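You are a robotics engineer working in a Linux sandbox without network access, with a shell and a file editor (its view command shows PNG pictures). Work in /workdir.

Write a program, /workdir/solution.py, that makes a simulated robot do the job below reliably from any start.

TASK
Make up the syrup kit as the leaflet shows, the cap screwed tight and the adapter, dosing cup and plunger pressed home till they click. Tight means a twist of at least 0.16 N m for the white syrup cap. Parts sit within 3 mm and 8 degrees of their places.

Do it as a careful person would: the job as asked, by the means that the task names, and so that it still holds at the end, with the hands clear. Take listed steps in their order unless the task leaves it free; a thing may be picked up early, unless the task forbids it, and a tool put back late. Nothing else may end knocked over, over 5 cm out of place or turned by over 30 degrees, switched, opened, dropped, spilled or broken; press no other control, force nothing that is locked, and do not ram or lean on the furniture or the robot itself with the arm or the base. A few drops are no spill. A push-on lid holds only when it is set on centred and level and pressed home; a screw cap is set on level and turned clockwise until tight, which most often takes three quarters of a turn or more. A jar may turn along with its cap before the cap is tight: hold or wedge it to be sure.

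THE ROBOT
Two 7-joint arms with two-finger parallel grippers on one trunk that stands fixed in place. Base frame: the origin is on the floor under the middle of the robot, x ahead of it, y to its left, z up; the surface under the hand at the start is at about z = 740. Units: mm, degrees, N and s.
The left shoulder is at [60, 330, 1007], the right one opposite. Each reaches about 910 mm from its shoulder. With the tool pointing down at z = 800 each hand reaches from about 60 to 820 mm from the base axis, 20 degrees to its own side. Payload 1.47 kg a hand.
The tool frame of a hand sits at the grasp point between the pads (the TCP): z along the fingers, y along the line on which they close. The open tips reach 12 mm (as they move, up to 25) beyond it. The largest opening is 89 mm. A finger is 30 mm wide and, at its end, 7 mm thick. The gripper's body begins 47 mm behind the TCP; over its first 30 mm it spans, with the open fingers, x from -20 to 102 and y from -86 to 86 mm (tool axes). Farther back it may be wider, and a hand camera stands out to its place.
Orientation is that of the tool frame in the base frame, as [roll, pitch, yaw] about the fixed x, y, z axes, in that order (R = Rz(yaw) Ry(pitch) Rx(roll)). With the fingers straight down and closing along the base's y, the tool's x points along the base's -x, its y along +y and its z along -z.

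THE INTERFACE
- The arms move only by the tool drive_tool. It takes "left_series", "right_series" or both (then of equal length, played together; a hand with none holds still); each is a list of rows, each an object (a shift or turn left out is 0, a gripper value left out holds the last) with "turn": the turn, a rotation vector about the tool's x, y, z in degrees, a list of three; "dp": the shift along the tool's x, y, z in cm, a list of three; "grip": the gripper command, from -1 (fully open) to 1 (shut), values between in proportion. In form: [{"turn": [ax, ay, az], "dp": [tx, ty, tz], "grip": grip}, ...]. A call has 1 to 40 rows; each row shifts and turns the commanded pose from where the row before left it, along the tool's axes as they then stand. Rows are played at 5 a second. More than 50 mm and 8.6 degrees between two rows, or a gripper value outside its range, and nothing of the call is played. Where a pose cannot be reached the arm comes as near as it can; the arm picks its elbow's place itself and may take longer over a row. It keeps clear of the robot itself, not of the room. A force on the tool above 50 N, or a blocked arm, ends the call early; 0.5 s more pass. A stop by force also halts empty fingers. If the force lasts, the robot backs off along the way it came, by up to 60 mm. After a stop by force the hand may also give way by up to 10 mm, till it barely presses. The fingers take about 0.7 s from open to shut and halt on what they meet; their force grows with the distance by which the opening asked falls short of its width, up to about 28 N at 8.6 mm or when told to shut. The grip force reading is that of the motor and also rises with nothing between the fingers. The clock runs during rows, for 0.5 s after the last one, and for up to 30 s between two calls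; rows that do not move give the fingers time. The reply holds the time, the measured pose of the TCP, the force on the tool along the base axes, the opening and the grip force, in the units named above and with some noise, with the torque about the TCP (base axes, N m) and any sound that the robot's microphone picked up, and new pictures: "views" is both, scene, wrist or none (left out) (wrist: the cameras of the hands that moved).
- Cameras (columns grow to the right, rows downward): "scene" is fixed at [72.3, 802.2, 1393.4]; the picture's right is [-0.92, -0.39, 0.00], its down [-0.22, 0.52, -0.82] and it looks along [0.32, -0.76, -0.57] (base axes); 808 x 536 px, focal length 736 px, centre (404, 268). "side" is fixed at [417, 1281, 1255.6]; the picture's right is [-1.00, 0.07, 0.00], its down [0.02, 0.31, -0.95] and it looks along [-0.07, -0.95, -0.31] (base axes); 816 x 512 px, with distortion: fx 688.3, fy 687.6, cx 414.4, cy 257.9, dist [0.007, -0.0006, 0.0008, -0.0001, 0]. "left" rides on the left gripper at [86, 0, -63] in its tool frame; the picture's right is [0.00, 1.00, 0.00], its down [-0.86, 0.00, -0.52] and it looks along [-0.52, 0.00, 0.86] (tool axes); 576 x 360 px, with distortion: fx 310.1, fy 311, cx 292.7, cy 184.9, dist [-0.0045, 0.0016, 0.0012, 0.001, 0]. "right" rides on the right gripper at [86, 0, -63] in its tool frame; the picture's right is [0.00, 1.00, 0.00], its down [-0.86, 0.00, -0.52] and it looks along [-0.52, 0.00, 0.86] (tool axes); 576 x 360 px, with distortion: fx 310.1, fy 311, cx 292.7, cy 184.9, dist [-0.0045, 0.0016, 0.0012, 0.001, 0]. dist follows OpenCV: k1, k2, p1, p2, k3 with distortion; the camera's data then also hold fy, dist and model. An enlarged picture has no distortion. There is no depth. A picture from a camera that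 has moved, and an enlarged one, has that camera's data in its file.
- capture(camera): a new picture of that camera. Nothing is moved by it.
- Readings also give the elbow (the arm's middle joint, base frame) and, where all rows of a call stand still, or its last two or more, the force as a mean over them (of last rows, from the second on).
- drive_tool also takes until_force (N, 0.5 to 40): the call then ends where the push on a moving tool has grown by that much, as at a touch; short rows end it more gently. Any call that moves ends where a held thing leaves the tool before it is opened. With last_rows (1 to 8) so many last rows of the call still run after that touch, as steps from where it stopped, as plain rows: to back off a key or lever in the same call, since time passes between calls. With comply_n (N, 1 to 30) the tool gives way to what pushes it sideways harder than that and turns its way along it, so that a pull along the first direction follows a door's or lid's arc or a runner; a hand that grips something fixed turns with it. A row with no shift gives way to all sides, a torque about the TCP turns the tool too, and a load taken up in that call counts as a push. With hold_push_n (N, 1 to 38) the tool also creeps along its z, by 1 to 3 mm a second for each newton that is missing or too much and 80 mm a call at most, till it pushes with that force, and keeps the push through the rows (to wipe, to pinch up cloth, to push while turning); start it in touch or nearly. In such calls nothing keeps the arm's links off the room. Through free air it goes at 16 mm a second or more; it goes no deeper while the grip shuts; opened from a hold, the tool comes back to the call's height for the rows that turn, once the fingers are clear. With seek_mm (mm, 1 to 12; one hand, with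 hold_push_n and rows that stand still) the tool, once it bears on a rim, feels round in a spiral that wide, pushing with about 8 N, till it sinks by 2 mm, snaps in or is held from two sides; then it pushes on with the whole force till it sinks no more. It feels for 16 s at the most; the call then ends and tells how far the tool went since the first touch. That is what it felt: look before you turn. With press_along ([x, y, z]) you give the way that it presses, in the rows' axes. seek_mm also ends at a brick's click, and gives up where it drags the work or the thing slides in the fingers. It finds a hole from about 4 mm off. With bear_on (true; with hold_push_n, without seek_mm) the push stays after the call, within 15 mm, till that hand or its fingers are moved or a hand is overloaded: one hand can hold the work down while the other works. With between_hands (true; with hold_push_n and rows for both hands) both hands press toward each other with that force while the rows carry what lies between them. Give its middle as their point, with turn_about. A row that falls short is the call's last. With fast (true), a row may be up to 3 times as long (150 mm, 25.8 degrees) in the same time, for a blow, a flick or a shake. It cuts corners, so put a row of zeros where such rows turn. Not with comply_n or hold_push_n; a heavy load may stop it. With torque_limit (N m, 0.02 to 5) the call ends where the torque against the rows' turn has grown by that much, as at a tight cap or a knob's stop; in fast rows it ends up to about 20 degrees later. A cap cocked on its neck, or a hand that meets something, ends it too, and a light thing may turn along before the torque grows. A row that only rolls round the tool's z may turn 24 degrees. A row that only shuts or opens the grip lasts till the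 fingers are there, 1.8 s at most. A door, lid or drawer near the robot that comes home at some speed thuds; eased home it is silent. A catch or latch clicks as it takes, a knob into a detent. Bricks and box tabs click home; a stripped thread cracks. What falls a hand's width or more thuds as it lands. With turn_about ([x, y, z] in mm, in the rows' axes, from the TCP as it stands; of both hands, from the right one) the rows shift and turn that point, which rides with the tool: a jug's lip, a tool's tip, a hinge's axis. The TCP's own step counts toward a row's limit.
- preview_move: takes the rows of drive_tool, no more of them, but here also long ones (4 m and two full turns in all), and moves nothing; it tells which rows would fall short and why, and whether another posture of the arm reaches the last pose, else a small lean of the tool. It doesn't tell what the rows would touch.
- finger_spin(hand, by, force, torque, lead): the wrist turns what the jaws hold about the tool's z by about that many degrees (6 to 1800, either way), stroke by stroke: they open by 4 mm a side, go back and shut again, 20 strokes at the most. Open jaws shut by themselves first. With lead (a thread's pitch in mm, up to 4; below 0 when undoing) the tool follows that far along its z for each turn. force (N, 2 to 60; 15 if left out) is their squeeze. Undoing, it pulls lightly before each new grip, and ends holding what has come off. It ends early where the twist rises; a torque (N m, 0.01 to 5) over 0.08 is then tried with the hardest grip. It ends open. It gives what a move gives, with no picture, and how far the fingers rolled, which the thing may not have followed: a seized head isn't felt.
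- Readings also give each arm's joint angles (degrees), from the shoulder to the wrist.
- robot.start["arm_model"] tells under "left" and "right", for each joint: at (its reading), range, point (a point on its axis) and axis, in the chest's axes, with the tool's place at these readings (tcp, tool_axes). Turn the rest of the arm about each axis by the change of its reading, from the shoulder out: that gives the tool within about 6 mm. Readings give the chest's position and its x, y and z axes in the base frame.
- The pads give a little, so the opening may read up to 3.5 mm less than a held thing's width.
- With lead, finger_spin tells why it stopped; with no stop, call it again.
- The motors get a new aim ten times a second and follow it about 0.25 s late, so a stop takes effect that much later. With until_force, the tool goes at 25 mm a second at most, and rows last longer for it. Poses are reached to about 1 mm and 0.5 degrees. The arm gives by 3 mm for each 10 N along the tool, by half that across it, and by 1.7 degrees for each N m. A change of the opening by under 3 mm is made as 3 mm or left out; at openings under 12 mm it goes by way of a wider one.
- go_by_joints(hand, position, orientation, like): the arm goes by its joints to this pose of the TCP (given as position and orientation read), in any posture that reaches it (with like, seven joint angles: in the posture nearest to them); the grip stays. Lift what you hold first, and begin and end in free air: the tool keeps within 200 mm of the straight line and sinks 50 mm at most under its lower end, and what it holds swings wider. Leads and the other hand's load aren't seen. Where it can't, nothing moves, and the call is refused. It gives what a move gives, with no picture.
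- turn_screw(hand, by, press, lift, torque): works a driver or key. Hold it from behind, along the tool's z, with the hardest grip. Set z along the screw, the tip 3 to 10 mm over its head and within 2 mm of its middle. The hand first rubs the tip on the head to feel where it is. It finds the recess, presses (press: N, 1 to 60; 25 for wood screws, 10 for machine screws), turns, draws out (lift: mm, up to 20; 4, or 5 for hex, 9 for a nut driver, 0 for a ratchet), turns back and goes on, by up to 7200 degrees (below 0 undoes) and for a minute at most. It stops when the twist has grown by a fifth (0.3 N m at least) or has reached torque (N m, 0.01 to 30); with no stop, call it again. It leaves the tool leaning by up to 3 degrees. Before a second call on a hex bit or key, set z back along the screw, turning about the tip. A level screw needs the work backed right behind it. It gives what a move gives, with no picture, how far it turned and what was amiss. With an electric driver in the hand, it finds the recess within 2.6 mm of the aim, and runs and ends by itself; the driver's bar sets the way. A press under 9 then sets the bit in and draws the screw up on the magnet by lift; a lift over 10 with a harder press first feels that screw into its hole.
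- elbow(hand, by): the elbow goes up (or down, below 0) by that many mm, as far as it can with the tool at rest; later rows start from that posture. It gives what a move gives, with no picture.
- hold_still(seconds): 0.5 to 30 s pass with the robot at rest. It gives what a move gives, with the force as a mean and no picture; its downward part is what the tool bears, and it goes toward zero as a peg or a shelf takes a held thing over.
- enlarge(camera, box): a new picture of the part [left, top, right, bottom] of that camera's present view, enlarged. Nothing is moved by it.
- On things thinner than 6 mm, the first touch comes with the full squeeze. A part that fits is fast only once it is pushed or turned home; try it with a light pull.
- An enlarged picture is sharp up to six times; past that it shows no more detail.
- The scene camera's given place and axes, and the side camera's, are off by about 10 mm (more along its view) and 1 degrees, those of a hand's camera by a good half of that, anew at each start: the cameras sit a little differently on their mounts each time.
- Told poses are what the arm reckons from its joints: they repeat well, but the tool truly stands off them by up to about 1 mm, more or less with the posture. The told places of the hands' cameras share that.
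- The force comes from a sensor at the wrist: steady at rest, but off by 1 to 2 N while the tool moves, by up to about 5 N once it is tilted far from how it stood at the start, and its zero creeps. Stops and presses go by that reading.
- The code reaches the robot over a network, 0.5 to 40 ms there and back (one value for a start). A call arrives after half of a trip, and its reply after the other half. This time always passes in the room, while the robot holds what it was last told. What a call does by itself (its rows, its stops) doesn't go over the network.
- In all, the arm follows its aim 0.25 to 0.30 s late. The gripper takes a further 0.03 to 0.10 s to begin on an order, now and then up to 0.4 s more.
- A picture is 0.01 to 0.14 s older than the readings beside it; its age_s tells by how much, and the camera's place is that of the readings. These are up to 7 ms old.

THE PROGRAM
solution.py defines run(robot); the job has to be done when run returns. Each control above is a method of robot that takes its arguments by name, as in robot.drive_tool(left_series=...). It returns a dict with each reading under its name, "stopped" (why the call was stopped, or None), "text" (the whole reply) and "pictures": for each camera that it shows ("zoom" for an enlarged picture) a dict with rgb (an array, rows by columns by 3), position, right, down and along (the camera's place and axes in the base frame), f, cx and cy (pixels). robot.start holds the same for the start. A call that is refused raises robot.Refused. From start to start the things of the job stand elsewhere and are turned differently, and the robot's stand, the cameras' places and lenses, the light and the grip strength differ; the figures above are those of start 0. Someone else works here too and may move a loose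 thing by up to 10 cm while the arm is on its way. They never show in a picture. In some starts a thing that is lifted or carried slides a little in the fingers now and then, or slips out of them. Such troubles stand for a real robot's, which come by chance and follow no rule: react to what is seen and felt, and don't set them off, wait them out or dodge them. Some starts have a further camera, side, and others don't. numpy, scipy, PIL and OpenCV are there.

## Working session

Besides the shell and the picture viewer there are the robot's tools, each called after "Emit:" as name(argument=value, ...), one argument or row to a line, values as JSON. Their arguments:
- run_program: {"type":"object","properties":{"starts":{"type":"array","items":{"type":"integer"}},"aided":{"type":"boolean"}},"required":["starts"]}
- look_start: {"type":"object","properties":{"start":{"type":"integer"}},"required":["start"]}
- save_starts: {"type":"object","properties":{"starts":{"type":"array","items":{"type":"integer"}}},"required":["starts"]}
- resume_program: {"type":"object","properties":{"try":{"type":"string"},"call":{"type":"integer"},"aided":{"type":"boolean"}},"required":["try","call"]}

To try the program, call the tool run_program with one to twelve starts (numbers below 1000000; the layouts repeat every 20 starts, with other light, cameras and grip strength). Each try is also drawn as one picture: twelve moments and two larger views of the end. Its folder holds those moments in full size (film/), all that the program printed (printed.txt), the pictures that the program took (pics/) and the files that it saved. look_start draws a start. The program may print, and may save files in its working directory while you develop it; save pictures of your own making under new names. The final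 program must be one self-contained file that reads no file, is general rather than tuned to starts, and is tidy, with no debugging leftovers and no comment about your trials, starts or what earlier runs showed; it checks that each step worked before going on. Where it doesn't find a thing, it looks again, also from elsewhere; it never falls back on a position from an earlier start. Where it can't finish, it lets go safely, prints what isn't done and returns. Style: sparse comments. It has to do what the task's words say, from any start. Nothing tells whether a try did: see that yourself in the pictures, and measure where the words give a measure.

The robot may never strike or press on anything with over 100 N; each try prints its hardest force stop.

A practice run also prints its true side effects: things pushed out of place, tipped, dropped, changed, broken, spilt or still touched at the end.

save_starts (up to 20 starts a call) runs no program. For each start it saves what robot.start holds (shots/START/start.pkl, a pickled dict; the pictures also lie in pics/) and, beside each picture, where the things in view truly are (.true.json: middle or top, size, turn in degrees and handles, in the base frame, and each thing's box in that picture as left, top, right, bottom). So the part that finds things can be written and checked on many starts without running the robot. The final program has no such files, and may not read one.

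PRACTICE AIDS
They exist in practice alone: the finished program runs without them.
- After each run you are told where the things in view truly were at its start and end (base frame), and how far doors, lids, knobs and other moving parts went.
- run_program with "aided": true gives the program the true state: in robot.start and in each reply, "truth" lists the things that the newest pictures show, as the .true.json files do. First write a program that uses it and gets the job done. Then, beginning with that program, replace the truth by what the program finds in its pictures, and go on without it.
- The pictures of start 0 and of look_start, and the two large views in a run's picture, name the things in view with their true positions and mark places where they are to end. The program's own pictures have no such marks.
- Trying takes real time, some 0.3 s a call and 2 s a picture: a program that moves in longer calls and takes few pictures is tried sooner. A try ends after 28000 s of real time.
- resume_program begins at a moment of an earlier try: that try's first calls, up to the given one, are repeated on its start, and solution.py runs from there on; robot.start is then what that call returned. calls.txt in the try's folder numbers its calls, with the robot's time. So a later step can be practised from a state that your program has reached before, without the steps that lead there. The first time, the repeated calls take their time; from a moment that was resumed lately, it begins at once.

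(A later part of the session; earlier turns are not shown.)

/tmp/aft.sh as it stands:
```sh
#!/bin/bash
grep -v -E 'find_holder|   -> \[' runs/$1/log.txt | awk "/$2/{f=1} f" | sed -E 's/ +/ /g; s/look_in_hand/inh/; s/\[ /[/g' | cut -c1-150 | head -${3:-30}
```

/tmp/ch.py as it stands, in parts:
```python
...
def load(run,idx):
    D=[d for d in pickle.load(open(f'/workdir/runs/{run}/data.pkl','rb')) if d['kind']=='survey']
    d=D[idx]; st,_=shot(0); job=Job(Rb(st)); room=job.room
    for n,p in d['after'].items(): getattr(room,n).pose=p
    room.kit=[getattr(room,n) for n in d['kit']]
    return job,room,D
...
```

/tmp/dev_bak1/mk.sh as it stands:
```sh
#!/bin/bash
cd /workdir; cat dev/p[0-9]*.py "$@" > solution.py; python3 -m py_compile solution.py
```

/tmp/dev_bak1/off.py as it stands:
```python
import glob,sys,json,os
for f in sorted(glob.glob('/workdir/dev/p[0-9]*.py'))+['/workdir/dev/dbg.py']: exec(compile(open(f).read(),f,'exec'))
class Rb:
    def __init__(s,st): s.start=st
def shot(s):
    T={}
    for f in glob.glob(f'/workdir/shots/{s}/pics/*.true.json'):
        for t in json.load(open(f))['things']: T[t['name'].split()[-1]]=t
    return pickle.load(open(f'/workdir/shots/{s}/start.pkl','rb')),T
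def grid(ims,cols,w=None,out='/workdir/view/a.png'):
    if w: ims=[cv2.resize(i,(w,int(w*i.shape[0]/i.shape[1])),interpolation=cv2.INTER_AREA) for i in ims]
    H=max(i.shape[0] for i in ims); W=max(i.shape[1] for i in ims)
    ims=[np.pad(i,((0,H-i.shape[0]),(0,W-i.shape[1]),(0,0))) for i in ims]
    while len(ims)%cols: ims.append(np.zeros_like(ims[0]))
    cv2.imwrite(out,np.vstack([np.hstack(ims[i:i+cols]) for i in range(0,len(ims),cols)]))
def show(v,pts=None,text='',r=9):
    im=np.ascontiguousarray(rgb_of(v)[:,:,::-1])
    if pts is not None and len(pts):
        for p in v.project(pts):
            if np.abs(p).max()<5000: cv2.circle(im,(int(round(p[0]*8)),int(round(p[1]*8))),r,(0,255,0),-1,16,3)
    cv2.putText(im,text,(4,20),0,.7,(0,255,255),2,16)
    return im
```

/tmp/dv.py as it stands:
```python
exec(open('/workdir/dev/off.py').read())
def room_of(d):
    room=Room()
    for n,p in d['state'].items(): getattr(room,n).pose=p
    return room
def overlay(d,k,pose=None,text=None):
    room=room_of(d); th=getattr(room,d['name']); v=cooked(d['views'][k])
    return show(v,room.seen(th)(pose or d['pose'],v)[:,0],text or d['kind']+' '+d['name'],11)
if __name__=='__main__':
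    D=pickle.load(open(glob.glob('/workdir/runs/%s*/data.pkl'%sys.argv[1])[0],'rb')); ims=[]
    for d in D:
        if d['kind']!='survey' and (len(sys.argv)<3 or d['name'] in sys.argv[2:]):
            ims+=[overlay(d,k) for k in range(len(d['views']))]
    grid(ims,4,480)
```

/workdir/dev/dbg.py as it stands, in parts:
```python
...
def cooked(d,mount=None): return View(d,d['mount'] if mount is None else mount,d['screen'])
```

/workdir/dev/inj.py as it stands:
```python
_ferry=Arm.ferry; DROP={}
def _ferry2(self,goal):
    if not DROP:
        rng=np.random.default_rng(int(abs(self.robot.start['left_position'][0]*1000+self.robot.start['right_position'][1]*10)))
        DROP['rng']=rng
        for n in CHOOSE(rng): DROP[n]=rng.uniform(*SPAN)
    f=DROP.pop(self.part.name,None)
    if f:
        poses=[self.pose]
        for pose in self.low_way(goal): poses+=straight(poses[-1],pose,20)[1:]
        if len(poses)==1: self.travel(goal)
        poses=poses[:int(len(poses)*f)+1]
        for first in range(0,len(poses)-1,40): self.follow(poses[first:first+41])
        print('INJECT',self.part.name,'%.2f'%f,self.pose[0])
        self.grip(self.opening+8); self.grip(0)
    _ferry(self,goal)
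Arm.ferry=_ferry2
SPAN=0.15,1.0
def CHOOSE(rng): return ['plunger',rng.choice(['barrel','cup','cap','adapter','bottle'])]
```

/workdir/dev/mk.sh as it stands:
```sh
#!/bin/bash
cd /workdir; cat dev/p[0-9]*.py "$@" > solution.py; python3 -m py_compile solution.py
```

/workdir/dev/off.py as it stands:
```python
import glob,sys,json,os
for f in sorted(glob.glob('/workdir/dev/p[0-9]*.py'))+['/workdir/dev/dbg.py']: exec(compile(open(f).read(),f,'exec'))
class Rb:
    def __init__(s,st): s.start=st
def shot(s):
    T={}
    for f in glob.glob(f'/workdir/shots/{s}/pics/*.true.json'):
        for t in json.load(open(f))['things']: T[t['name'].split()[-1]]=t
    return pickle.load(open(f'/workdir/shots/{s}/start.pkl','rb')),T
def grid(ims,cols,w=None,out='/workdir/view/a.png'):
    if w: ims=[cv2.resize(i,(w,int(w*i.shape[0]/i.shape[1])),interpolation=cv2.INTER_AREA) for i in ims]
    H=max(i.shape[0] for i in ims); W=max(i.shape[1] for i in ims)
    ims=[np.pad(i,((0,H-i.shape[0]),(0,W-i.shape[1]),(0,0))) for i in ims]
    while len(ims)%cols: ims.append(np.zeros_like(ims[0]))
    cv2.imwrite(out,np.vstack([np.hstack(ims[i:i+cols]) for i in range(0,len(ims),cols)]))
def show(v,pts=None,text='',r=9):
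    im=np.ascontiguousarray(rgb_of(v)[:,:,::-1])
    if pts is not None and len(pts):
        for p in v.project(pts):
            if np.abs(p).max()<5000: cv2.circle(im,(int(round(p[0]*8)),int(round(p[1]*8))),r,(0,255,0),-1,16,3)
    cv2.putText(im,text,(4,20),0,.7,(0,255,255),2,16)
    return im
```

Emit:
run_program(
  starts=[300,301,302,304,305,306],
  aided=true,
)

```text
start 300: the program ran to its end; ended at 1000 s after 803 calls; force stops 0; side effects: none; picture: runs/043_start300/film.png
truly, at the start (base frame, mm): beige kit holder middle [421.0, 50.0, 766.0], turned -89.0 degrees; brown syrup bottle middle [322.0, 169.0, 795.0], turned 101.0 degrees; oral syringe barrel middle [283.0, 34.0, 758.0], turned -140.0 degrees; teal neck adapter middle [507.0, 226.0, 754.0], turned 49.0 degrees; white syrup cap middle [401.0, 362.0, 758.0], turned -125.0 degrees; clear dosing cup middle [551.0, -127.0, 756.0], turned 5.0 degrees; purple plunger middle [353.0, -126.0, 788.0], turned -89.0 degrees; syrup leaflet middle [709.0, 1.0, 873.0], turned -88.0 degrees; syrup work board middle [391.0, 50.0, 757.0], turned -89.0 degrees
truly, at the end (base frame, mm): beige kit holder middle [423.0, 48.0, 766.0], turned -91.0 degrees; brown syrup bottle middle [423.0, 70.0, 799.0], turned 63.0 degrees; oral syringe barrel middle [421.0, 15.0, 790.0], turned 104.0 degrees; teal neck adapter middle [423.0, 70.0, 841.0], turned -6.0 degrees; white syrup cap middle [423.0, 70.0, 841.0], turned -3.0 degrees; clear dosing cup middle [423.0, 70.0, 842.0], turned -102.0 degrees; purple plunger middle [421.0, 15.0, 803.0], turned -32.0 degrees
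Setback: the barrel slipped out of the fingers
Setback: the plunger slipped out of the fingers
The kit is made up.

start 301: the program ran to its end; ended at 999 s after 755 calls; force stops 0; side effects: none; picture: runs/043_start301/film.png
truly, at the start (base frame, mm): beige kit holder middle [411.0, -91.0, 766.0], turned -86.0 degrees; brown syrup bottle middle [504.0, -94.0, 795.0], turned -26.0 degrees; oral syringe barrel middle [528.0, 41.0, 755.0], turned 41.0 degrees; teal neck adapter middle [431.0, -178.0, 754.0], turned -78.0 degrees; white syrup cap middle [332.0, -110.0, 758.0], turned 62.0 degrees; clear dosing cup middle [486.0, -347.0, 759.0], turned -117.0 degrees; purple plunger middle [354.0, -270.0, 788.0], turned -86.0 degrees; syrup leaflet middle [673.0, -6.0, 873.0], turned -89.0 degrees; syrup work board middle [381.0, -93.0, 757.0], turned -86.0 degrees
truly, at the end (base frame, mm): beige kit holder middle [416.0, -87.0, 766.0], turned -88.0 degrees; brown syrup bottle middle [416.0, -64.0, 799.0], turned 174.0 degrees; oral syringe barrel middle [417.0, -120.0, 790.0], turned -172.0 degrees; teal neck adapter middle [416.0, -64.0, 841.0], turned -141.0 degrees; white syrup cap middle [416.0, -64.0, 841.0], turned -95.0 degrees; clear dosing cup middle [416.0, -64.0, 842.0], turned -86.0 degrees; purple plunger middle [417.0, -120.0, 803.0], turned -69.0 degrees; syrup work board middle [381.0, -93.0, 757.0], turned -86.0 degrees
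Setback: the bottle slipped out of the fingers
Setback: the plunger slipped out of the fingers
The kit is made up.

start 302: the program ran to its end; ended at 857 s after 688 calls; force stops 0; side effects: none; picture: runs/043_start302/film.png
truly, at the start (base frame, mm): beige kit holder middle [584.0, -128.0, 766.0], turned -91.0 degrees; brown syrup bottle middle [685.0, -202.0, 795.0], turned 12.0 degrees; oral syringe barrel middle [612.0, -344.0, 758.0], turned 126.0 degrees; teal neck adapter middle [621.0, 143.0, 754.0], turned -53.0 degrees; white syrup cap middle [455.0, -39.0, 758.0], turned -70.0 degrees; clear dosing cup middle [611.0, -415.0, 759.0], turned 85.0 degrees; purple plunger middle [509.0, -301.0, 788.0], turned -91.0 degrees; syrup work board middle [554.0, -127.0, 757.0], turned -91.0 degrees
truly, at the end (base frame, mm): beige kit holder middle [588.0, -127.0, 766.0], turned -94.0 degrees; brown syrup bottle middle [590.0, -105.0, 799.0], turned 8.0 degrees; oral syringe barrel middle [586.0, -160.0, 790.0], turned -130.0 degrees; teal neck adapter middle [590.0, -105.0, 841.0], turned -100.0 degrees; white syrup cap middle [590.0, -105.0, 841.0], turned -23.0 degrees; clear dosing cup middle [590.0, -105.0, 842.0], turned 130.0 degrees; purple plunger middle [586.0, -160.0, 803.0], turned -84.0 degrees
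Setback: the cap slipped out of the fingers
Setback: the plunger slipped out of the fingers
The kit is made up.

start 304: the program ran to its end; ended at 969 s after 772 calls; force stops 0; side effects: none; picture: runs/043_start304/film.png
truly, at the start (base frame, mm): beige kit holder middle [519.0, -74.0, 766.0], turned -91.0 degrees; brown syrup bottle middle [419.0, 206.0, 795.0], turned 22.0 degrees; oral syringe barrel middle [607.0, -251.0, 758.0], turned -57.0 degrees; teal neck adapter middle [406.0, 6.0, 754.0], turned -147.0 degrees; white syrup cap middle [609.0, 221.0, 758.0], turned 88.0 degrees; clear dosing cup middle [461.0, -337.0, 759.0], turned 40.0 degrees; purple plunger middle [445.0, -248.0, 788.0], turned -91.0 degrees; syrup work board middle [489.0, -73.0, 757.0], turned -91.0 degrees
truly, at the end (base frame, mm): beige kit holder middle [520.0, -62.0, 766.0], turned -93.0 degrees; brown syrup bottle middle [522.0, -40.0, 799.0], turned -49.0 degrees; oral syringe barrel middle [519.0, -95.0, 790.0], turned -138.0 degrees; teal neck adapter middle [522.0, -40.0, 841.0], turned 159.0 degrees; white syrup cap middle [522.0, -40.0, 841.0], turned -150.0 degrees; clear dosing cup middle [522.0, -40.0, 842.0], turned 96.0 degrees; purple plunger middle [520.0, -94.0, 803.0], turned 51.0 degrees
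Setback: the barrel slipped out of the fingers
Setback: the plunger slipped out of the fingers
The kit is made up.

start 305: the program ran to its end; ended at 867 s after 711 calls; force stops 0; side effects: none; picture: runs/043_start305/film.png
truly, at the start (base frame, mm): beige kit holder middle [512.0, 21.0, 766.0], turned -91.0 degrees; brown syrup bottle middle [521.0, -98.0, 795.0], turned -177.0 degrees; oral syringe barrel middle [387.0, -147.0, 758.0], turned -34.0 degrees; teal neck adapter middle [655.0, -2.0, 746.0], turned -109.0 degrees; white syrup cap middle [451.0, 115.0, 758.0], turned -93.0 degrees; clear dosing cup middle [385.0, -41.0, 759.0], turned 33.0 degrees; purple plunger middle [439.0, -153.0, 788.0], turned -91.0 degrees; syrup work board middle [482.0, 21.0, 757.0], turned -91.0 degrees; syrup leaflet middle [813.0, 37.0, 873.0], turned -84.0 degrees
truly, at the end (base frame, mm): beige kit holder middle [508.0, 19.0, 766.0], turned -90.0 degrees; brown syrup bottle middle [508.0, 41.0, 799.0], turned 150.0 degrees; oral syringe barrel middle [508.0, -14.0, 790.0], turned 13.0 degrees; teal neck adapter middle [508.0, 41.0, 841.0], turned -178.0 degrees; white syrup cap middle [508.0, 41.0, 841.0], turned 37.0 degrees; clear dosing cup middle [508.0, 41.0, 842.0], turned 33.0 degrees; purple plunger middle [508.0, -14.0, 803.0], turned -100.0 degrees
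Setback: the barrel slipped out of the fingers
Setback: the plunger slipped out of the fingers
The kit is made up.

start 306: the program ran to its end; ended at 1018 s after 796 calls; force stops 0; side effects: none; picture: runs/043_start306/film.png
truly, at the start (base frame, mm): beige kit holder middle [470.0, -107.0, 766.0], turned -88.0 degrees; brown syrup bottle middle [567.0, 40.0, 795.0], turned 159.0 degrees; oral syringe barrel middle [605.0, -279.0, 753.0], turned -42.0 degrees; teal neck adapter middle [505.0, -1.0, 754.0], turned 90.0 degrees; white syrup cap middle [369.0, -28.0, 758.0], turned 128.0 degrees; clear dosing cup middle [476.0, -414.0, 759.0], turned 80.0 degrees; purple plunger middle [406.0, -284.0, 788.0], turned -88.0 degrees; syrup work board middle [440.0, -108.0, 757.0], turned -88.0 degrees
truly, at the end (base frame, mm): beige kit holder middle [471.0, -103.0, 766.0], turned -95.0 degrees; brown syrup bottle middle [474.0, -82.0, 799.0], turned -113.0 degrees; oral syringe barrel middle [468.0, -137.0, 790.0], turned -150.0 degrees; teal neck adapter middle [474.0, -82.0, 841.0], turned 133.0 degrees; white syrup cap middle [474.0, -82.0, 841.0], turned 25.0 degrees; clear dosing cup middle [474.0, -82.0, 842.0], turned 123.0 degrees; purple plunger middle [468.0, -137.0, 803.0], turned -65.0 degrees
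Setback: the bottle slipped out of the fingers
Setback: the bottle slipped out of the fingers
Setback: the plunger slipped out of the fingers
The kit is made up.
```

```bash
cd /workdir; /tmp/aft.sh 043_start306 INJECT 50; grep -h INJECT runs/043*/log.txt; sed -i "s/^SPAN=.*/SPAN=0.45,1.0/; s/^def CHOOSE.*/def CHOOSE(rng): return ['bottle',rng.choice(['cup','cap','adapter'])]/" dev/inj.py; dev/mk.sh dev/dbg.py dev/dbg2.py dev/inj.py
```

```text
INJECT bottle 0.36 [540.7 -0.1 890. ]
Setback: the bottle slipped out of the fingers
#159 free_hands
#239 survey 50 views
 bottle [0.59] [0.59 0.58 0.58 0.1 ] [540.98 -1.16 842.17] 0 err [-0.02 0.84 0.17] 0.2 
 adapter [0.65] [0.65 0.65] [504.46 -0.81 760.65] 0 err [-0.54 0.19 0.15] 0.1 
 cap [0.63] [0.63 0.63 0.45 0.45] [369.1 -27.92 768.08] 0 err [0.1 0.08 0.08] 0.1 
 cup [0.48] [0.48 0.46 0.34 0.16] [475.97 -414.53 768.25] 0 err [-0.03 -0.53 -1.75] 0.1 
 barrel [0.51] [0.51 0.32 0.22 0.19] [582.04 -307.07 759.87] 79 err [2. -0.35 -0.38] 2.7 
 plunger [0.74] [0.74] [405.38 -283.95 829.15] 1 err [0.38 0.05 1.15] 0.8 
#239 pick_up bottle 
 #248 look r bottle sup 0.75 [0.86 0.83] moved [-0.51 0.9 1.12] 0.6 err [-0.53 1.74 1.29] 0.5
 #255 inh r bottle sup 0.74 [0.74 0.74] moved [-0.07 -0.47 0.29] 0.5 err [-0.63 2.21 1.51] 0.5
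#257 set_in right bottle
 r drive t 365.7 [505.9, -44.1, 913.4] F [-0.2, -0.2, 0.4] Tz 0.0 w 0.0 stop 9 (right): the held thing left the tool
Setback: the bottle slipped out of the fingers
#258 free_hands
#320 survey 39 views
 bottle [0.6] [0.6 0.2 0.07 0.04] [516.89 -32.99 842.01] 0 err [-0.11 0.01 0.01] 0.1 
 adapter [0.57] [0.57 0.57 0.13] [505.19 -1.63 760.55] 0 err [0.19 -0.63 0.05] 0.1 
 cap [0.6] [0.6 0.47 0.29 0.27] [369.57 -28.61 768.06] 0 err [0.57 -0.61 0.06] 0.2 
 cup [0.52] [0.52 0.49 0.4 0.37] [476.35 -416.53 768.25] 0 err [0.35 -2.53 -1.75] 0.2 
 barrel [0.48] [0.48 0.36 0.25 0.17] [582.44 -308.71 762.06] 79 err [2.4 -1.99 1.81] 2.9 
 plunger [0.68] [0.68 0.11 0.02] [405.15 -285.5 826.9 ] 1 err [0.15 -1.5 -1.1 ] 0.8 
#320 pick_up bottle 
 #329 look r bottle sup 0.74 [0.87 0.81] moved [-1.18 1.33 1.02] 0.5 err [-1.3 1.34 1.03] 0.5
 #335 inh r bottle sup 0.77 [0.77 0.77] moved [0.14 -0.24 -0.16] 0.6 err [-1.39 1.62 1.19] 0.6
#337 set_in right bottle
 #345 look r holder sup 0.92 [0.94 1. ] moved [-0.95 0.81 1.2 ] 0.1 err [-0.74 0.22 0.43] 0.1
 #347 inh r bottle sup 0.77 [0.76 0.77] moved [0.19 -0.86 -0.23] 0.6 err [-0.82 1.33 1.27] 0.7
 r drive t 477.9 [469.1, -85.4, 855.8] F [0.1, -0.2, 0.7] Tz -0.01 w 24.1 stop 20 (right): FORCE
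 #361 look r bottle sup 0.75 [0.89 0.89] moved [-0.73 -0.16 -0.49] 0.6 err [-1.08 1.28 0.89] 0.6
#361 pick_up adapter 
 #370 look r adapter sup 0.85 [0.96 0.98] moved [-2.15 1.12 0.02] 0.3 err [-1.96 0.49 0.07] 0.2
 #374 inh r adapter sup 1.00 [0.99 1. ] moved [-0.05 -0.4 -0.47] 0.5 err [-2.16 0.87 0.93] 0.5
#376 set_in right adapter
 #384 look r bottle sup 0.75 [0.88 0.85] moved [0.2 -0.2 0.54] 0.0 err [-0.88 1.08 0.96] 0.6
 #386 inh r adapter sup 0.93 [0.93 0.93] moved [-0.04 -0.79 -2.27] 1.0 err [-1.21 0.53 0.34] 1.0
 r drive t 519.4 [469.0, -84.8, 870.7] F [-0.3, -0.3, 1.3] Tz -0.01 w 24.1 stop 9 (right): FORCE
 #400 look r adapter sup 0.85 [0.94 0.89] moved [-0. -0.37 -2.83] 0.9 err [-0.81 1.38 0.02] 0.9
#400 press adapter
 #408 look r adapter sup 0.85 [0.93 0.89] moved [0.04 -0.15 -0.01] 0.1 err [-0.77 1.23 0.01] 0.8
 r drive t 538.6 [468.5, -84.2, 873.2] F [-0.4, -0.3, 1.7] Tz 0.0 w 0.0 stop 6 (right): FORCE
 r drive t 544.9 [468.5, -84.1, 871.4] F [-2.1, -1.1, 23.7] Tz -0.01 w 0.0 heard: snap
#416 pick_up cap 
 #424 look r cap sup 0.78 [0.79 0.83] moved [-1.45 0.7 0.24] 0.5 err [-0.88 0.09 0.31] 0.4
 #429 inh r cap sup 0.84 [0.84 0.83] moved [-0.1 -0.24 -0.47] 0.6 err [-1.21 0.19 0.97] 0.6
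#431 set_in right cap
 #439 look r adapter sup 0.85 [0.87 0.91] moved [1.49 0.66 -0.34] 0.1 err [-1.29 0.89 0.92] 0.9
 #441 inh r cap sup 0.91 [0.9 0.91] moved [-0.16 -0.98 -1.42] 1.3 err [-1.58 1.34 1.13] 1.8
INJECT barrel 0.71 [406.5  -5.3 891.1]
INJECT plunger 0.68 [408.2 -28.6 901.6]
INJECT bottle 0.62 [439.8 -73.  921.3]
INJECT plunger 0.42 [ 394.9 -201.4  885. ]
INJECT cap 0.40 [523.9 -61.8 825.4]
INJECT plunger 0.59 [ 565.6 -218.9  885.5]
INJECT barrel 0.18 [ 543.6 -111.6  894.9]
INJECT plunger 0.85 [ 513.1 -113.1  939.6]
INJECT barrel 0.53 [489.  -30.6 890.4]
INJECT plunger 0.45 [478.9 -92.4 886. ]
INJECT bottle 0.36 [540.7  -0.1 890. ]
INJECT plunger 0.21 [ 422.4 -257.8  885.4]
```

Emit:
run_program(
  starts=[308,309,310,311,312,313,314,315,316,317],
  aided=true,
)

```text
start 308: the program ran to its end; ended at 1038 s after 822 calls; force stops 0; side effects: none; picture: runs/044_start308/film.png
truly, at the start (base frame, mm): beige kit holder middle [465.0, 126.0, 766.0], turned -91.0 degrees; brown syrup bottle middle [457.0, 6.0, 795.0], turned 152.0 degrees; oral syringe barrel middle [627.0, 144.0, 750.0], turned -21.0 degrees; teal neck adapter middle [429.0, 420.0, 754.0], turned -100.0 degrees; white syrup cap middle [549.0, 408.0, 758.0], turned -21.0 degrees; clear dosing cup middle [311.0, -39.0, 759.0], turned -128.0 degrees; purple plunger middle [391.0, -48.0, 788.0], turned -91.0 degrees; syrup leaflet middle [744.0, 25.0, 873.0], turned -92.0 degrees; syrup work board middle [435.0, 126.0, 757.0], turned -91.0 degrees
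truly, at the end (base frame, mm): beige kit holder middle [469.0, 125.0, 766.0], turned -96.0 degrees; brown syrup bottle middle [471.0, 146.0, 799.0], turned -113.0 degrees; oral syringe barrel middle [466.0, 91.0, 790.0], turned 65.0 degrees; teal neck adapter middle [471.0, 146.0, 841.0], turned -64.0 degrees; white syrup cap middle [471.0, 146.0, 841.0], turned -130.0 degrees; clear dosing cup middle [471.0, 146.0, 842.0], turned -131.0 degrees; purple plunger middle [466.0, 91.0, 803.0], turned -76.0 degrees; syrup work board middle [435.0, 126.0, 757.0], turned -91.0 degrees
Setback: the bottle slipped out of the fingers
Setback: the cap slipped out of the fingers
The kit is made up.

start 309: the program ran to its end; ended at 980 s after 790 calls; force stops 0; side effects: none; picture: runs/044_start309/film.png
truly, at the start (base frame, mm): beige kit holder middle [511.0, -20.0, 766.0], turned -89.0 degrees; brown syrup bottle middle [605.0, 101.0, 795.0], turned 51.0 degrees; oral syringe barrel middle [455.0, -4.0, 758.0], turned -1.0 degrees; teal neck adapter middle [508.0, 157.0, 754.0], turned 47.0 degrees; white syrup cap middle [342.0, -22.0, 758.0], turned 38.0 degrees; clear dosing cup middle [404.0, -267.0, 759.0], turned 30.0 degrees; purple plunger middle [444.0, -196.0, 788.0], turned -89.0 degrees; syrup work board middle [481.0, -20.0, 757.0], turned -89.0 degrees; syrup leaflet middle [826.0, -58.0, 873.0], turned -84.0 degrees
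truly, at the end (base frame, mm): beige kit holder middle [514.0, -18.0, 766.0], turned -90.0 degrees; brown syrup bottle middle [515.0, 4.0, 799.0], turned 9.0 degrees; oral syringe barrel middle [515.0, -51.0, 790.0], turned 167.0 degrees; teal neck adapter middle [515.0, 4.0, 841.0], turned -1.0 degrees; white syrup cap middle [515.0, 4.0, 841.0], turned -178.0 degrees; clear dosing cup middle [515.0, 4.0, 842.0], turned 104.0 degrees; purple plunger middle [515.0, -51.0, 803.0], turned -74.0 degrees
Setback: the bottle slipped out of the fingers
Setback: the cup slipped out of the fingers
The kit is made up.

start 310: the program ran to its end; ended at 881 s after 690 calls; force stops 0; side effects: none; picture: runs/044_start310/film.png
truly, at the start (base frame, mm): beige kit holder middle [419.0, -191.0, 766.0], turned -94.0 degrees; brown syrup bottle middle [282.0, -110.0, 795.0], turned 127.0 degrees; oral syringe barrel middle [514.0, -176.0, 758.0], turned -167.0 degrees; teal neck adapter middle [447.0, -274.0, 754.0], turned 85.0 degrees; white syrup cap middle [490.0, 86.0, 758.0], turned 55.0 degrees; clear dosing cup middle [517.0, -369.0, 759.0], turned 178.0 degrees; purple plunger middle [336.0, -360.0, 788.0], turned -94.0 degrees; syrup work board middle [389.0, -189.0, 757.0], turned -94.0 degrees; syrup leaflet middle [724.0, -120.0, 873.0], turned -102.0 degrees
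truly, at the end (base frame, mm): beige kit holder middle [421.0, -189.0, 766.0], turned -95.0 degrees; brown syrup bottle middle [423.0, -167.0, 799.0], turned 87.0 degrees; oral syringe barrel middle [417.0, -224.0, 790.0], turned 166.0 degrees; teal neck adapter middle [424.0, -167.0, 841.0], turned 158.0 degrees; white syrup cap middle [424.0, -167.0, 841.0], turned -150.0 degrees; clear dosing cup middle [424.0, -167.0, 842.0], turned -152.0 degrees; purple plunger middle [416.0, -224.0, 803.0], turned -80.0 degrees; syrup work board middle [389.0, -189.0, 757.0], turned -94.0 degrees
Setback: the bottle slipped out of the fingers
Setback: the cap slipped out of the fingers
The kit is made up.

start 311: the program ran to its end; ended at 1141 s after 856 calls; force stops 0; side effects: none; picture: runs/044_start311/film.png
truly, at the start (base frame, mm): beige kit holder middle [534.0, -117.0, 766.0], turned -87.0 degrees; brown syrup bottle middle [564.0, 170.0, 795.0], turned 32.0 degrees; oral syringe barrel middle [611.0, -78.0, 758.0], turned 108.0 degrees; teal neck adapter middle [405.0, 43.0, 754.0], turned 174.0 degrees; white syrup cap middle [651.0, 80.0, 756.0], turned 105.0 degrees; clear dosing cup middle [377.0, -327.0, 759.0], turned 170.0 degrees; purple plunger middle [472.0, -295.0, 788.0], turned -87.0 degrees; syrup work board middle [504.0, -118.0, 757.0], turned -87.0 degrees; syrup leaflet middle [811.0, -34.0, 873.0], turned -84.0 degrees
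truly, at the end (base frame, mm): beige kit holder middle [539.0, -113.0, 766.0], turned -89.0 degrees; brown syrup bottle middle [539.0, -92.0, 799.0], turned -41.0 degrees; oral syringe barrel middle [540.0, -147.0, 790.0], turned -176.0 degrees; teal neck adapter middle [539.0, -92.0, 841.0], turned -141.0 degrees; white syrup cap middle [539.0, -92.0, 841.0], turned 100.0 degrees; clear dosing cup middle [539.0, -92.0, 842.0], turned -165.0 degrees; purple plunger middle [540.0, -147.0, 803.0], turned -72.0 degrees
Setback: the bottle slipped out of the fingers
Setback: the adapter slipped out of the fingers
The kit is made up.

start 312: the program ran to its end; ended at 3139 s after 2366 calls; force stops 0; side effects: none; picture: runs/044_start312/film.png
truly, at the start (base frame, mm): beige kit holder middle [451.0, 43.0, 766.0], turned -93.0 degrees; brown syrup bottle middle [351.0, 102.0, 795.0], turned -47.0 degrees; oral syringe barrel middle [423.0, -48.0, 758.0], turned -134.0 degrees; teal neck adapter middle [441.0, 234.0, 754.0], turned -175.0 degrees; white syrup cap middle [376.0, 208.0, 758.0], turned -53.0 degrees; clear dosing cup middle [509.0, -56.0, 759.0], turned 81.0 degrees; purple plunger middle [373.0, -128.0, 788.0], turned -93.0 degrees; syrup work board middle [421.0, 45.0, 757.0], turned -93.0 degrees; syrup leaflet middle [744.0, 62.0, 873.0], turned -87.0 degrees
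truly, at the end (base frame, mm): beige kit holder middle [483.0, 45.0, 766.0], turned -100.0 degrees; brown syrup bottle middle [487.0, 66.0, 799.0], turned -135.0 degrees; oral syringe barrel middle [421.0, -52.0, 758.0], turned -135.0 degrees; teal neck adapter middle [487.0, 66.0, 841.0], turned 110.0 degrees; white syrup cap middle [487.0, 66.0, 841.0], turned 62.0 degrees; clear dosing cup middle [366.0, 92.0, 759.0], turned -30.0 degrees; purple plunger middle [373.0, -128.0, 788.0], turned -93.0 degrees
Setback: the bottle slipped out of the fingers
Setback: the cup slipped out of the fingers
Setback: the cup did not go into its place
Setback: the cup did not go into its place
Setback: the cup did not go into its place
Setback: the cup did not go into its place
Setback: the cup did not go into its place
Setback: the cup did not go into its place
Setback: the cup did not go into its place
Setback: the cup did not go into its place
Setback: the cup did not go into its place
Setback: the cup did not go into its place
Setback: the cup did not go into its place
Setback: the cup did not go into its place
Not done: cup, barrel, plunger

start 313: the program ran to its end; ended at 990 s after 794 calls; force stops 0; side effects: none; picture: runs/044_start313/film.png
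truly, at the start (base frame, mm): beige kit holder middle [485.0, -6.0, 766.0], turned -89.0 degrees; brown syrup bottle middle [511.0, 245.0, 795.0], turned -70.0 degrees; oral syringe barrel middle [475.0, 193.0, 758.0], turned 93.0 degrees; teal neck adapter middle [359.0, 113.0, 754.0], turned 152.0 degrees; white syrup cap middle [595.0, 153.0, 758.0], turned -168.0 degrees; clear dosing cup middle [573.0, -319.0, 759.0], turned -178.0 degrees; purple plunger middle [419.0, -182.0, 788.0], turned -89.0 degrees; syrup work board middle [455.0, -6.0, 757.0], turned -89.0 degrees; syrup leaflet middle [764.0, 23.0, 873.0], turned -93.0 degrees
truly, at the end (base frame, mm): beige kit holder middle [485.0, -6.0, 766.0], turned -92.0 degrees; brown syrup bottle middle [486.0, 16.0, 799.0], turned -111.0 degrees; oral syringe barrel middle [484.0, -39.0, 790.0], turned 122.0 degrees; teal neck adapter middle [486.0, 16.0, 841.0], turned 108.0 degrees; white syrup cap middle [486.0, 16.0, 841.0], turned -105.0 degrees; clear dosing cup middle [486.0, 16.0, 842.0], turned -133.0 degrees; purple plunger middle [484.0, -39.0, 803.0], turned -73.0 degrees
Setback: the bottle slipped out of the fingers
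Setback: the adapter has moved
Setback: the cap slipped out of the fingers
The kit is made up.

start 314: the program ran to its end; ended at 1817 s after 1393 calls; force stops 0; side effects: none; picture: runs/044_start314/film.png
truly, at the start (base frame, mm): beige kit holder middle [521.0, 116.0, 766.0], turned -87.0 degrees; brown syrup bottle middle [362.0, 126.0, 795.0], turned 58.0 degrees; oral syringe barrel middle [582.0, 71.0, 758.0], turned -146.0 degrees; teal neck adapter middle [584.0, 272.0, 754.0], turned -51.0 degrees; white syrup cap middle [471.0, 256.0, 758.0], turned 115.0 degrees; clear dosing cup middle [452.0, 152.0, 759.0], turned 76.0 degrees; purple plunger middle [459.0, -63.0, 788.0], turned -87.0 degrees; syrup work board middle [491.0, 114.0, 757.0], turned -87.0 degrees
truly, at the end (base frame, mm): beige kit holder middle [522.0, 119.0, 766.0], turned -88.0 degrees; brown syrup bottle middle [466.0, 61.0, 767.0], turned 12.0 degrees; oral syringe barrel middle [586.0, 74.0, 758.0], turned -147.0 degrees; teal neck adapter middle [584.0, 272.0, 754.0], turned -51.0 degrees; white syrup cap middle [471.0, 256.0, 758.0], turned 115.0 degrees; clear dosing cup middle [452.0, 152.0, 759.0], turned 76.0 degrees; purple plunger middle [459.0, -63.0, 788.0], turned -87.0 degrees
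Setback: the bottle slipped out of the fingers
Setback: the fingers met something beside the bottle
Setback: there is no way to take the bottle
Setback: the fingers met something beside the bottle
Setback: the fingers did not shut on the bottle
Setback: the fingers met something beside the bottle
Setback: the fingers did not shut on the bottle
Setback: the fingers did not shut on the bottle
Setback: the fingers did not shut on the bottle
Setback: the fingers did not shut on the bottle
Setback: the fingers did not shut on the bottle
Setback: the fingers did not shut on the bottle
Setback: the fingers did not shut on the bottle
Setback: the fingers did not shut on the bottle
Not done: bottle, adapter, cap, cup, barrel, plunger

start 315: the program ran to its end; ended at 3115 s after 2283 calls; force stops 0; side effects: none; picture: runs/044_start315/film.png
truly, at the start (base frame, mm): beige kit holder middle [570.0, 7.0, 766.0], turned -90.0 degrees; brown syrup bottle middle [430.0, 167.0, 795.0], turned 74.0 degrees; oral syringe barrel middle [453.0, 112.0, 758.0], turned -50.0 degrees; teal neck adapter middle [578.0, 106.0, 754.0], turned -128.0 degrees; white syrup cap middle [579.0, -89.0, 758.0], turned 59.0 degrees; clear dosing cup middle [467.0, -24.0, 759.0], turned -137.0 degrees; purple plunger middle [501.0, -169.0, 788.0], turned -90.0 degrees; syrup work board middle [540.0, 7.0, 757.0], turned -90.0 degrees
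truly, at the end (base frame, mm): beige kit holder middle [581.0, 5.0, 766.0], turned -93.0 degrees; brown syrup bottle middle [582.0, 27.0, 799.0], turned 79.0 degrees; oral syringe barrel middle [450.0, 115.0, 758.0], turned -50.0 degrees; teal neck adapter middle [582.0, 27.0, 841.0], turned 121.0 degrees; white syrup cap middle [582.0, 27.0, 841.0], turned -107.0 degrees; clear dosing cup middle [600.0, 141.0, 759.0], turned -74.0 degrees; purple plunger middle [501.0, -169.0, 788.0], turned -90.0 degrees
Setback: the bottle slipped out of the fingers
Setback: the cup slipped out of the fingers
Setback: the cup did not go into its place
Setback: the cup did not go into its place
Setback: the cup did not go into its place
Setback: the cup did not go into its place
Setback: the cup did not go into its place
Setback: the cup did not go into its place
Setback: the cup did not go into its place
Setback: the cup did not go into its place
Setback: the cup did not go into its place
Setback: the cup did not go into its place
Setback: the cup did not go into its place
Setback: the cup did not go into its place
Not done: cup, barrel, plunger

start 316: the program ran to its end; ended at 2950 s after 2254 calls; force stops 0; side effects: none; picture: runs/044_start316/film.png
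truly, at the start (base frame, mm): beige kit holder middle [422.0, 32.0, 766.0], turned -93.0 degrees; brown syrup bottle middle [322.0, 148.0, 795.0], turned 130.0 degrees; oral syringe barrel middle [388.0, -88.0, 758.0], turned 165.0 degrees; teal neck adapter middle [499.0, 54.0, 754.0], turned 122.0 degrees; white syrup cap middle [501.0, 200.0, 758.0], turned -147.0 degrees; clear dosing cup middle [301.0, 5.0, 759.0], turned -40.0 degrees; purple plunger middle [343.0, -139.0, 788.0], turned -93.0 degrees; syrup work board middle [392.0, 34.0, 757.0], turned -93.0 degrees; syrup leaflet middle [720.0, -92.0, 873.0], turned -103.0 degrees
truly, at the end (base frame, mm): beige kit holder middle [426.0, 27.0, 766.0], turned -96.0 degrees; brown syrup bottle middle [428.0, 48.0, 799.0], turned 70.0 degrees; oral syringe barrel middle [384.0, -87.0, 758.0], turned 164.0 degrees; teal neck adapter middle [428.0, 48.0, 841.0], turned 42.0 degrees; white syrup cap middle [428.0, 48.0, 841.0], turned -37.0 degrees; clear dosing cup middle [292.0, 39.0, 759.0], turned -89.0 degrees; purple plunger middle [343.0, -139.0, 788.0], turned -93.0 degrees
Setback: the bottle slipped out of the fingers
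Setback: the cup slipped out of the fingers
Setback: the cup did not go into its place
Setback: the cup did not go into its place
Setback: the cup did not go into its place
Setback: the cup did not go into its place
Setback: the cup did not go into its place
Setback: the cup has moved
Setback: the cup did not go into its place
Setback: the cup did not go into its place
Setback: the cup did not go into its place
Setback: the cup did not go into its place
Setback: the cup did not go into its place
Setback: the cup did not go into its place
Not done: cup, barrel, plunger

start 317: the program ran to its end; ended at 902 s after 717 calls; force stops 0; side effects: none; picture: runs/044_start317/film.png
truly, at the start (base frame, mm): beige kit holder middle [473.0, -91.0, 766.0], turned -88.0 degrees; brown syrup bottle middle [485.0, -231.0, 795.0], turned -146.0 degrees; oral syringe barrel middle [367.0, -177.0, 758.0], turned 139.0 degrees; teal neck adapter middle [377.0, -106.0, 754.0], turned 69.0 degrees; white syrup cap middle [461.0, 165.0, 758.0], turned -29.0 degrees; clear dosing cup middle [447.0, -323.0, 759.0], turned 122.0 degrees; purple plunger middle [409.0, -268.0, 788.0], turned -88.0 degrees; syrup work board middle [443.0, -92.0, 757.0], turned -88.0 degrees
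truly, at the end (base frame, mm): beige kit holder middle [476.0, -93.0, 766.0], turned -91.0 degrees; brown syrup bottle middle [477.0, -71.0, 799.0], turned 156.0 degrees; oral syringe barrel middle [475.0, -126.0, 790.0], turned -120.0 degrees; teal neck adapter middle [477.0, -71.0, 841.0], turned -31.0 degrees; white syrup cap middle [477.0, -71.0, 841.0], turned 76.0 degrees; clear dosing cup middle [477.0, -71.0, 842.0], turned -145.0 degrees; purple plunger middle [475.0, -126.0, 803.0], turned -73.0 degrees
Setback: the bottle slipped out of the fingers
Setback: the adapter slipped out of the fingers
The kit is made up.
```

```bash
cd /workdir; /tmp/aft.sh 044_start312 'INJECT cup' 34; /tmp/aft.sh 044_start314 'INJECT' 60; cat /tmp/ov.py
```

```text
INJECT cup 0.85 [467.7 57.7 918.8]
Setback: the cup slipped out of the fingers
#495 free_hands
#565 survey 40 views
 cup [0.4] [0.4 0.37 0.27 0.18] [513.72 -38.65 765.41] 92 err [-0.14 0.07 -0.98] 4.7 
 barrel [0.44] [0.44 0.29 0.26 0.25] [393.25 -26.13 759.68] 85 err [0.02 -0.9 -1.64] 2.5 
 plunger [0.7] [0.7 0.69 0.04 0.02] [373.26 -128.7 826.81] 0 err [0.26 -0.7 -1.19] 0.1 
#565 pick_up cup 
 #574 look r cup sup 0.56 [0.71 0.57] moved [0.41 -0.08 -0.23] 0.6 err [0.27 -0. -1.21] 4.3
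 #581 inh r cup sup 0.68 [0.67 0.68] moved [-0.25 0.04 -0.42] 0.3 err [0.4 -0.14 -1.02] 4.4
#583 put_down right 
 #588 inh r cup sup 0.56 [0.43 0.56] moved [-0.02 -0.2 -2.44] 10.5 err [-0.18 2.31 23.6 ] 170.4
 r drive t 754.2 [317.8, 67.1, 778.7] F [0.8, -3.4, 0.4] Tz 0.01 w 33.5 stop 13 (right): FORCE
 #599 look r cup sup 0.68 [0.71 0.79] moved [-0.34 2.47 1.14] 0.0 err [0.39 0.03 21.34] 180.0
#599 pick_up cup 
 #611 look l cup sup 0.66 [0.65 0.68] moved [0.21 -0.2 -0.8 ] 0.1 err [0.6 -0.17 20.54] 179.9
 #617 inh l cup sup 0.87 [0.83 0.87] moved [0.23 0.01 -0.69] 0.3 err [0.66 -0.25 21.23] 179.7
#619 set_in left cup
 #627 look l cap sup 0.74 [0.8 0.72] moved [-3.18 0.63 -0.58] 0.2 err [0.31 -0.61 -0.13] 0.4
 #629 inh l cup sup 0.78 [0.77 0.78] moved [0.02 -0.4 -0.65] 0.3 err [1.03 -0.33 21.19] 179.5
 l drive t 801.4 [464.5, 63.6, 887.2] F [0.1, 0.0, -0.1] Tz -0.01 w 33.5 stop 5 (left): FORCE
 l drive t 803.3 [464.3, 63.6, 887.2] F [-0.4, 0.1, -0.1] Tz 0.0 w 33.5 stop 7 (left): FORCE
 l drive t 820.4 [465.8, 63.5, 886.9] F [-2.1, -0.2, 7.9] Tz -0.02 w 33.5 the left tool went since the first touch: [0.8, 0.3, -0.2]
#640 set_in left cup
 #648 look l cap sup 0.75 [0.82 0.72] moved [-2.6 1.54 0.94] 0.1 err [0.38 0.2 -0.19] 0.4
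 #650 inh l cup sup 0.74 [0.74 0.73] moved [0.09 -0.25 -0.03] 1.3 err [1.34 0.93 21.52] 178.1
 l drive t 835.2 [465.0, 65.7, 887.2] F [-0.2, -0.3, -0.1] Tz 0.0 w 33.5 stop 4 (left): FORCE
 l drive t 836.9 [465.5, 65.4, 887.2] F [-0.4, -0.2, 0.4] Tz -0.01 w 33.5 stop 6 (left): FORCE
 l drive t 854.0 [465.0, 65.8, 886.9] F [1.1, -1.9, 6.6] Tz 0.0 w 33.5 the left tool went since the first touch: [-1.2, 0.9, -0.3]
#658 set_in left cup
 #666 look l cap sup 0.74 [0.78 0.35] moved [-2.85 1. 0.46] 0.1 err [0.76 -0.32 -0.03] 0.3
 #668 inh l cup sup 0.74 [0.71 0.74] moved [0.05 0.81 0.08] 1.1 err [0.47 0.04 21.15] 178.5
 l drive t 870.7 [465.5, 65.8, 887.0] F [-0.3, 0.1, 0.1] Tz 0.0 w 33.5 stop 4 (left): FORCE
 l drive t 872.4 [466.0, 65.6, 887.0] F [-0.1, 0.2, 0.3] Tz -0.01 w 33.5 stop 6 (left): FORCE
INJECT bottle 0.59 [455.7 124.5 904.2]
Setback: the bottle slipped out of the fingers
#164 free_hands
#246 survey 51 views
 bottle [0.37] [0.37 0.2 0. 0. ] [482.33 15.82 766.65] 90 err [-0.04 0.42 -1.35] 0.6 
 adapter [0.73] [0.73] [584.82 272.03 760.66] 0 err [0.82 0.03 0.16] 0.2 
 cap [0.62] [0.62 0.43 0.24 0.21] [471.31 256.72 768.11] 0 err [0.31 0.72 0.11] 0.2 
 cup [0.49] [0.49 0.34 0.3 0.25] [452.12 152.34 768.2 ] 0 err [0.12 0.34 -1.8 ] 0.1 
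 barrel [0.44] [0.44 0.25 0.22 0.15] [560.57 102.21 760.17] 85 err [-0.27 -0.17 -1.14] 0.8 
 plunger [0.7] [0.7 0.7 0.07 0.06] [459.21 -62.62 827.59] 0 err [0.21 0.38 -0.41] 0.3 
#246 pick_up bottle 
 #255 look r bottle sup 0.59 [0.56 0.7 ] moved [-0.12 -0.4 1.44] 0.2 err [-0.16 0.02 0.09] 0.8
 r drive t 367.1 [474.8, 45.7, 805.7] F [-1.2, -1.1, 0.1] Tz 0.09 w 31.9 stop 4 (right): FORCE
Setback: the fingers met something beside the bottle
#258 free_hands
#323 survey 39 views
 bottle [0.38] [0.38 0.18 0.08 0.04] [482.28 15.6 766.16] 89 err [-0.09 0.2 -0.84] 0.8 
 adapter [0.71] [0.71] [585.04 272.14 760.56] 0 err [1.04 0.14 0.06] 0.3 
 cap [0.64] [0.64 0.44 0.3 0.24] [471.46 256.8 768.05] 0 err [0.46 0.8 0.05] 0.1 
 cup [0.47] [0.47 0.34 0.3 0.22] [451.99 152.21 768.31] 0 err [-0.01 0.21 -1.69] 0.2 
 barrel [0.48] [0.48 0.33 0.19 0.17] [559.72 101.81 761.38] 86 err [-1.11 -0.58 0.07] 0.7 
 plunger [0.7] [0.7 0.68 0.03] [459.55 -63.28 825.58] 1 err [0.55 -0.28 -2.42] 0.6 
#323 pick_up bottle 
Setback: there is no way to take the bottle
#323 free_hands
#399 survey 50 views
 bottle [0.37] [0.37 0.23 0.22 0.07] [482.16 15.69 767.27] 90 err [-0.21 0.29 0.27] 0.4 
 adapter [0.68] [0.68 0.22 0.18 0.13] [584.74 272.18 760.74] 0 err [0.74 0.18 0.24] 0.3 
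 cap [0.61] [0.61 0.45 0.29 0.22] [471.25 256.88 768.12] 0 err [0.25 0.88 0.12] 0.2 
 cup [0.52] [0.52 0.37 0.35 0.3 ] [452.2 152.22 768.23] 0 err [0.2 0.22 -1.77] 0.3 
 barrel [0.43] [0.43 0.24 0.22 0.2 ] [560.63 102.33 760.93] 85 err [-0.2 -0.05 -0.38] 0.1 
 plunger [0.56] [0.56 0. ] [459.41 -62.04 826.84] 6 err [0.41 0.96 -1.16] 6.2 
#399 pick_up bottle 
 #409 look r bottle sup 0.65 [0.65 0.72] moved [0.18 -0.54 0.15] 0.4 err [-0.04 -0.25 0.42] 0.7
 r drive t 585.6 [484.7, 48.6, 805.1] F [-0.6, -1.4, 1.8] Tz 0.0 w 31.2 stop 3 (right): FORCE
Setback: the fingers met something beside the bottle
#414 free_hands
#499 survey 52 views
 bottle [0.37] [0.37 0.15 0. 0. ] [483.34 15.82 766.72] 90 err [0.17 0.22 -1.28] 0.7 
 adapter [0.72] [0.72] [584.83 272.05 760.62] 0 err [0.83 0.05 0.12] 0.2 
 cap [0.63] [0.63 0.45 0.26 0.2 ] [471.26 256.64 768.12] 0 err [0.26 0.64 0.12] 0.2 
 cup [0.52] [0.52 0.36 0.26 0.24] [452.11 152.29 768.2 ] 0 err [0.11 0.29 -1.8 ] 0.2 
 barrel [0.45] [0.45 0.24 0.21 0.17] [560.82 102.29 760.27] 85 err [-0.56 -0.46 -1.04] 0.9 
 plunger [0.7] [0.7 0.7 0.01] [459.27 -62.51 827.99] 0 err [0.27 0.49 -0.01] 0.1 
#499 pick_up bottle 
 #509 look r bottle sup 0.66 [0.63 0.76] moved [-0.14 -0.25 1.43] 0.2 err [0.04 -0.03 0.15] 0.7
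 #516 inh r bottle sup 0.76 [0.72 0.76] moved [0.11 -0.49 0.04] 0.3 err [0.33 0.03 1. ] 0.9
Setback: the fingers did not shut on the bottle
#517 free_hands
#602 survey 52 views
 bottle [0.38] [0.38 0.36 0. ] [482.41 15.66 766.21] 90 err [-0.75 0.06 -0.79] 0.7 
 adapter [0.75] [0.75] [584.95 272.09 760.66] 0 err [0.95 0.09 0.16] 0.2 
 cap [0.61] [0.61 0.44 0.3 0.24] [471.42 256.75 768.1 ] 0 err [0.42 0.75 0.1 ] 0.2 
 cup [0.48] [0.48 0.34 0.32 0.23] [452.23 152.34 768.19] 0 err [0.23 0.34 -1.81] 0.1 
 barrel [0.43] [0.43 0.23 0.15 0.14] [561.6 102.66 759.76] 85 err [0.22 -0.09 -1.56] 1.2 
 plunger [0.7] [0.7 0.67 0.08 0.06] [459.33 -62.69 827.62] 0 err [0.33 0.31 -0.38] 0.3 
#602 pick_up bottle 
 #612 look r bottle sup 0.64 [0.61 0.57] moved [-0.08 -0.49 1.09] 0.4 err [-0.83 -0.43 0.3 ] 0.7
 r drive t 834.3 [484.6, 49.5, 805.5] F [-0.7, -1.7, 1.8] Tz 0.04 w 30.7 stop 3 (right): FORCE
Setback: the fingers met something beside the bottle
exec(open('/tmp/dv.py').read().split("if __name__")[0])
ims=[]
for a in sys.argv[2:]:
    s,ns=a.split(':'); D=pickle.load(open(glob.glob('/workdir/runs/%s_start%s/data.pkl'%(sys.argv[1],s))[0],'rb'))
    for d in D:
        if str(d.get('n')) in ns.split(',') and d['kind']!='survey': ims+=[overlay(d,k,text='%s #%d'%(s,d['n'])) for k in range(len(d['views']))]
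grid(ims,3 if len(ims)<10 else 4,640 if len(ims)<10 else 480)
```

```bash
cd /workdir; cat > /tmp/t2.py <<'EOF'
exec(open('/workdir/dev/off.py').read())
ims=[]
for s in sys.argv[1:]:
    D=pickle.load(open(f'/workdir/runs/044_start{s}/data.pkl','rb'))
    L=[d for d in D if d['kind']=='look' and d['name']=='cup']
    print(s,[(d['n'],round(d['T']['cup']['tilt'])) for d in L[:8]])
    pick=[L[0]]+[d for d in L if d['T']['cup']['tilt']>20][:3]
    for d in pick: ims.append(show(cooked(d['views'][0]),None,'%s #%d tilt %.0f'%(s,d['n'],d['T']['cup']['tilt'])))
grid(ims,4,400)
EOF
python3 /tmp/t2.py 312 315 316
```

```text
312 [(483, 0), (574, 88), (599, 180), (611, 180), (748, 180), (907, 180), (1057, 180), (1213, 180)]
315 [(452, 0), (537, 180), (667, 180), (829, 180), (995, 180), (1154, 180), (1278, 180), (1438, 180)]
316 [(456, 0), (551, 180), (693, 180), (852, 180), (1007, 180), (1165, 180), (1308, 180), (1395, 180)]
```

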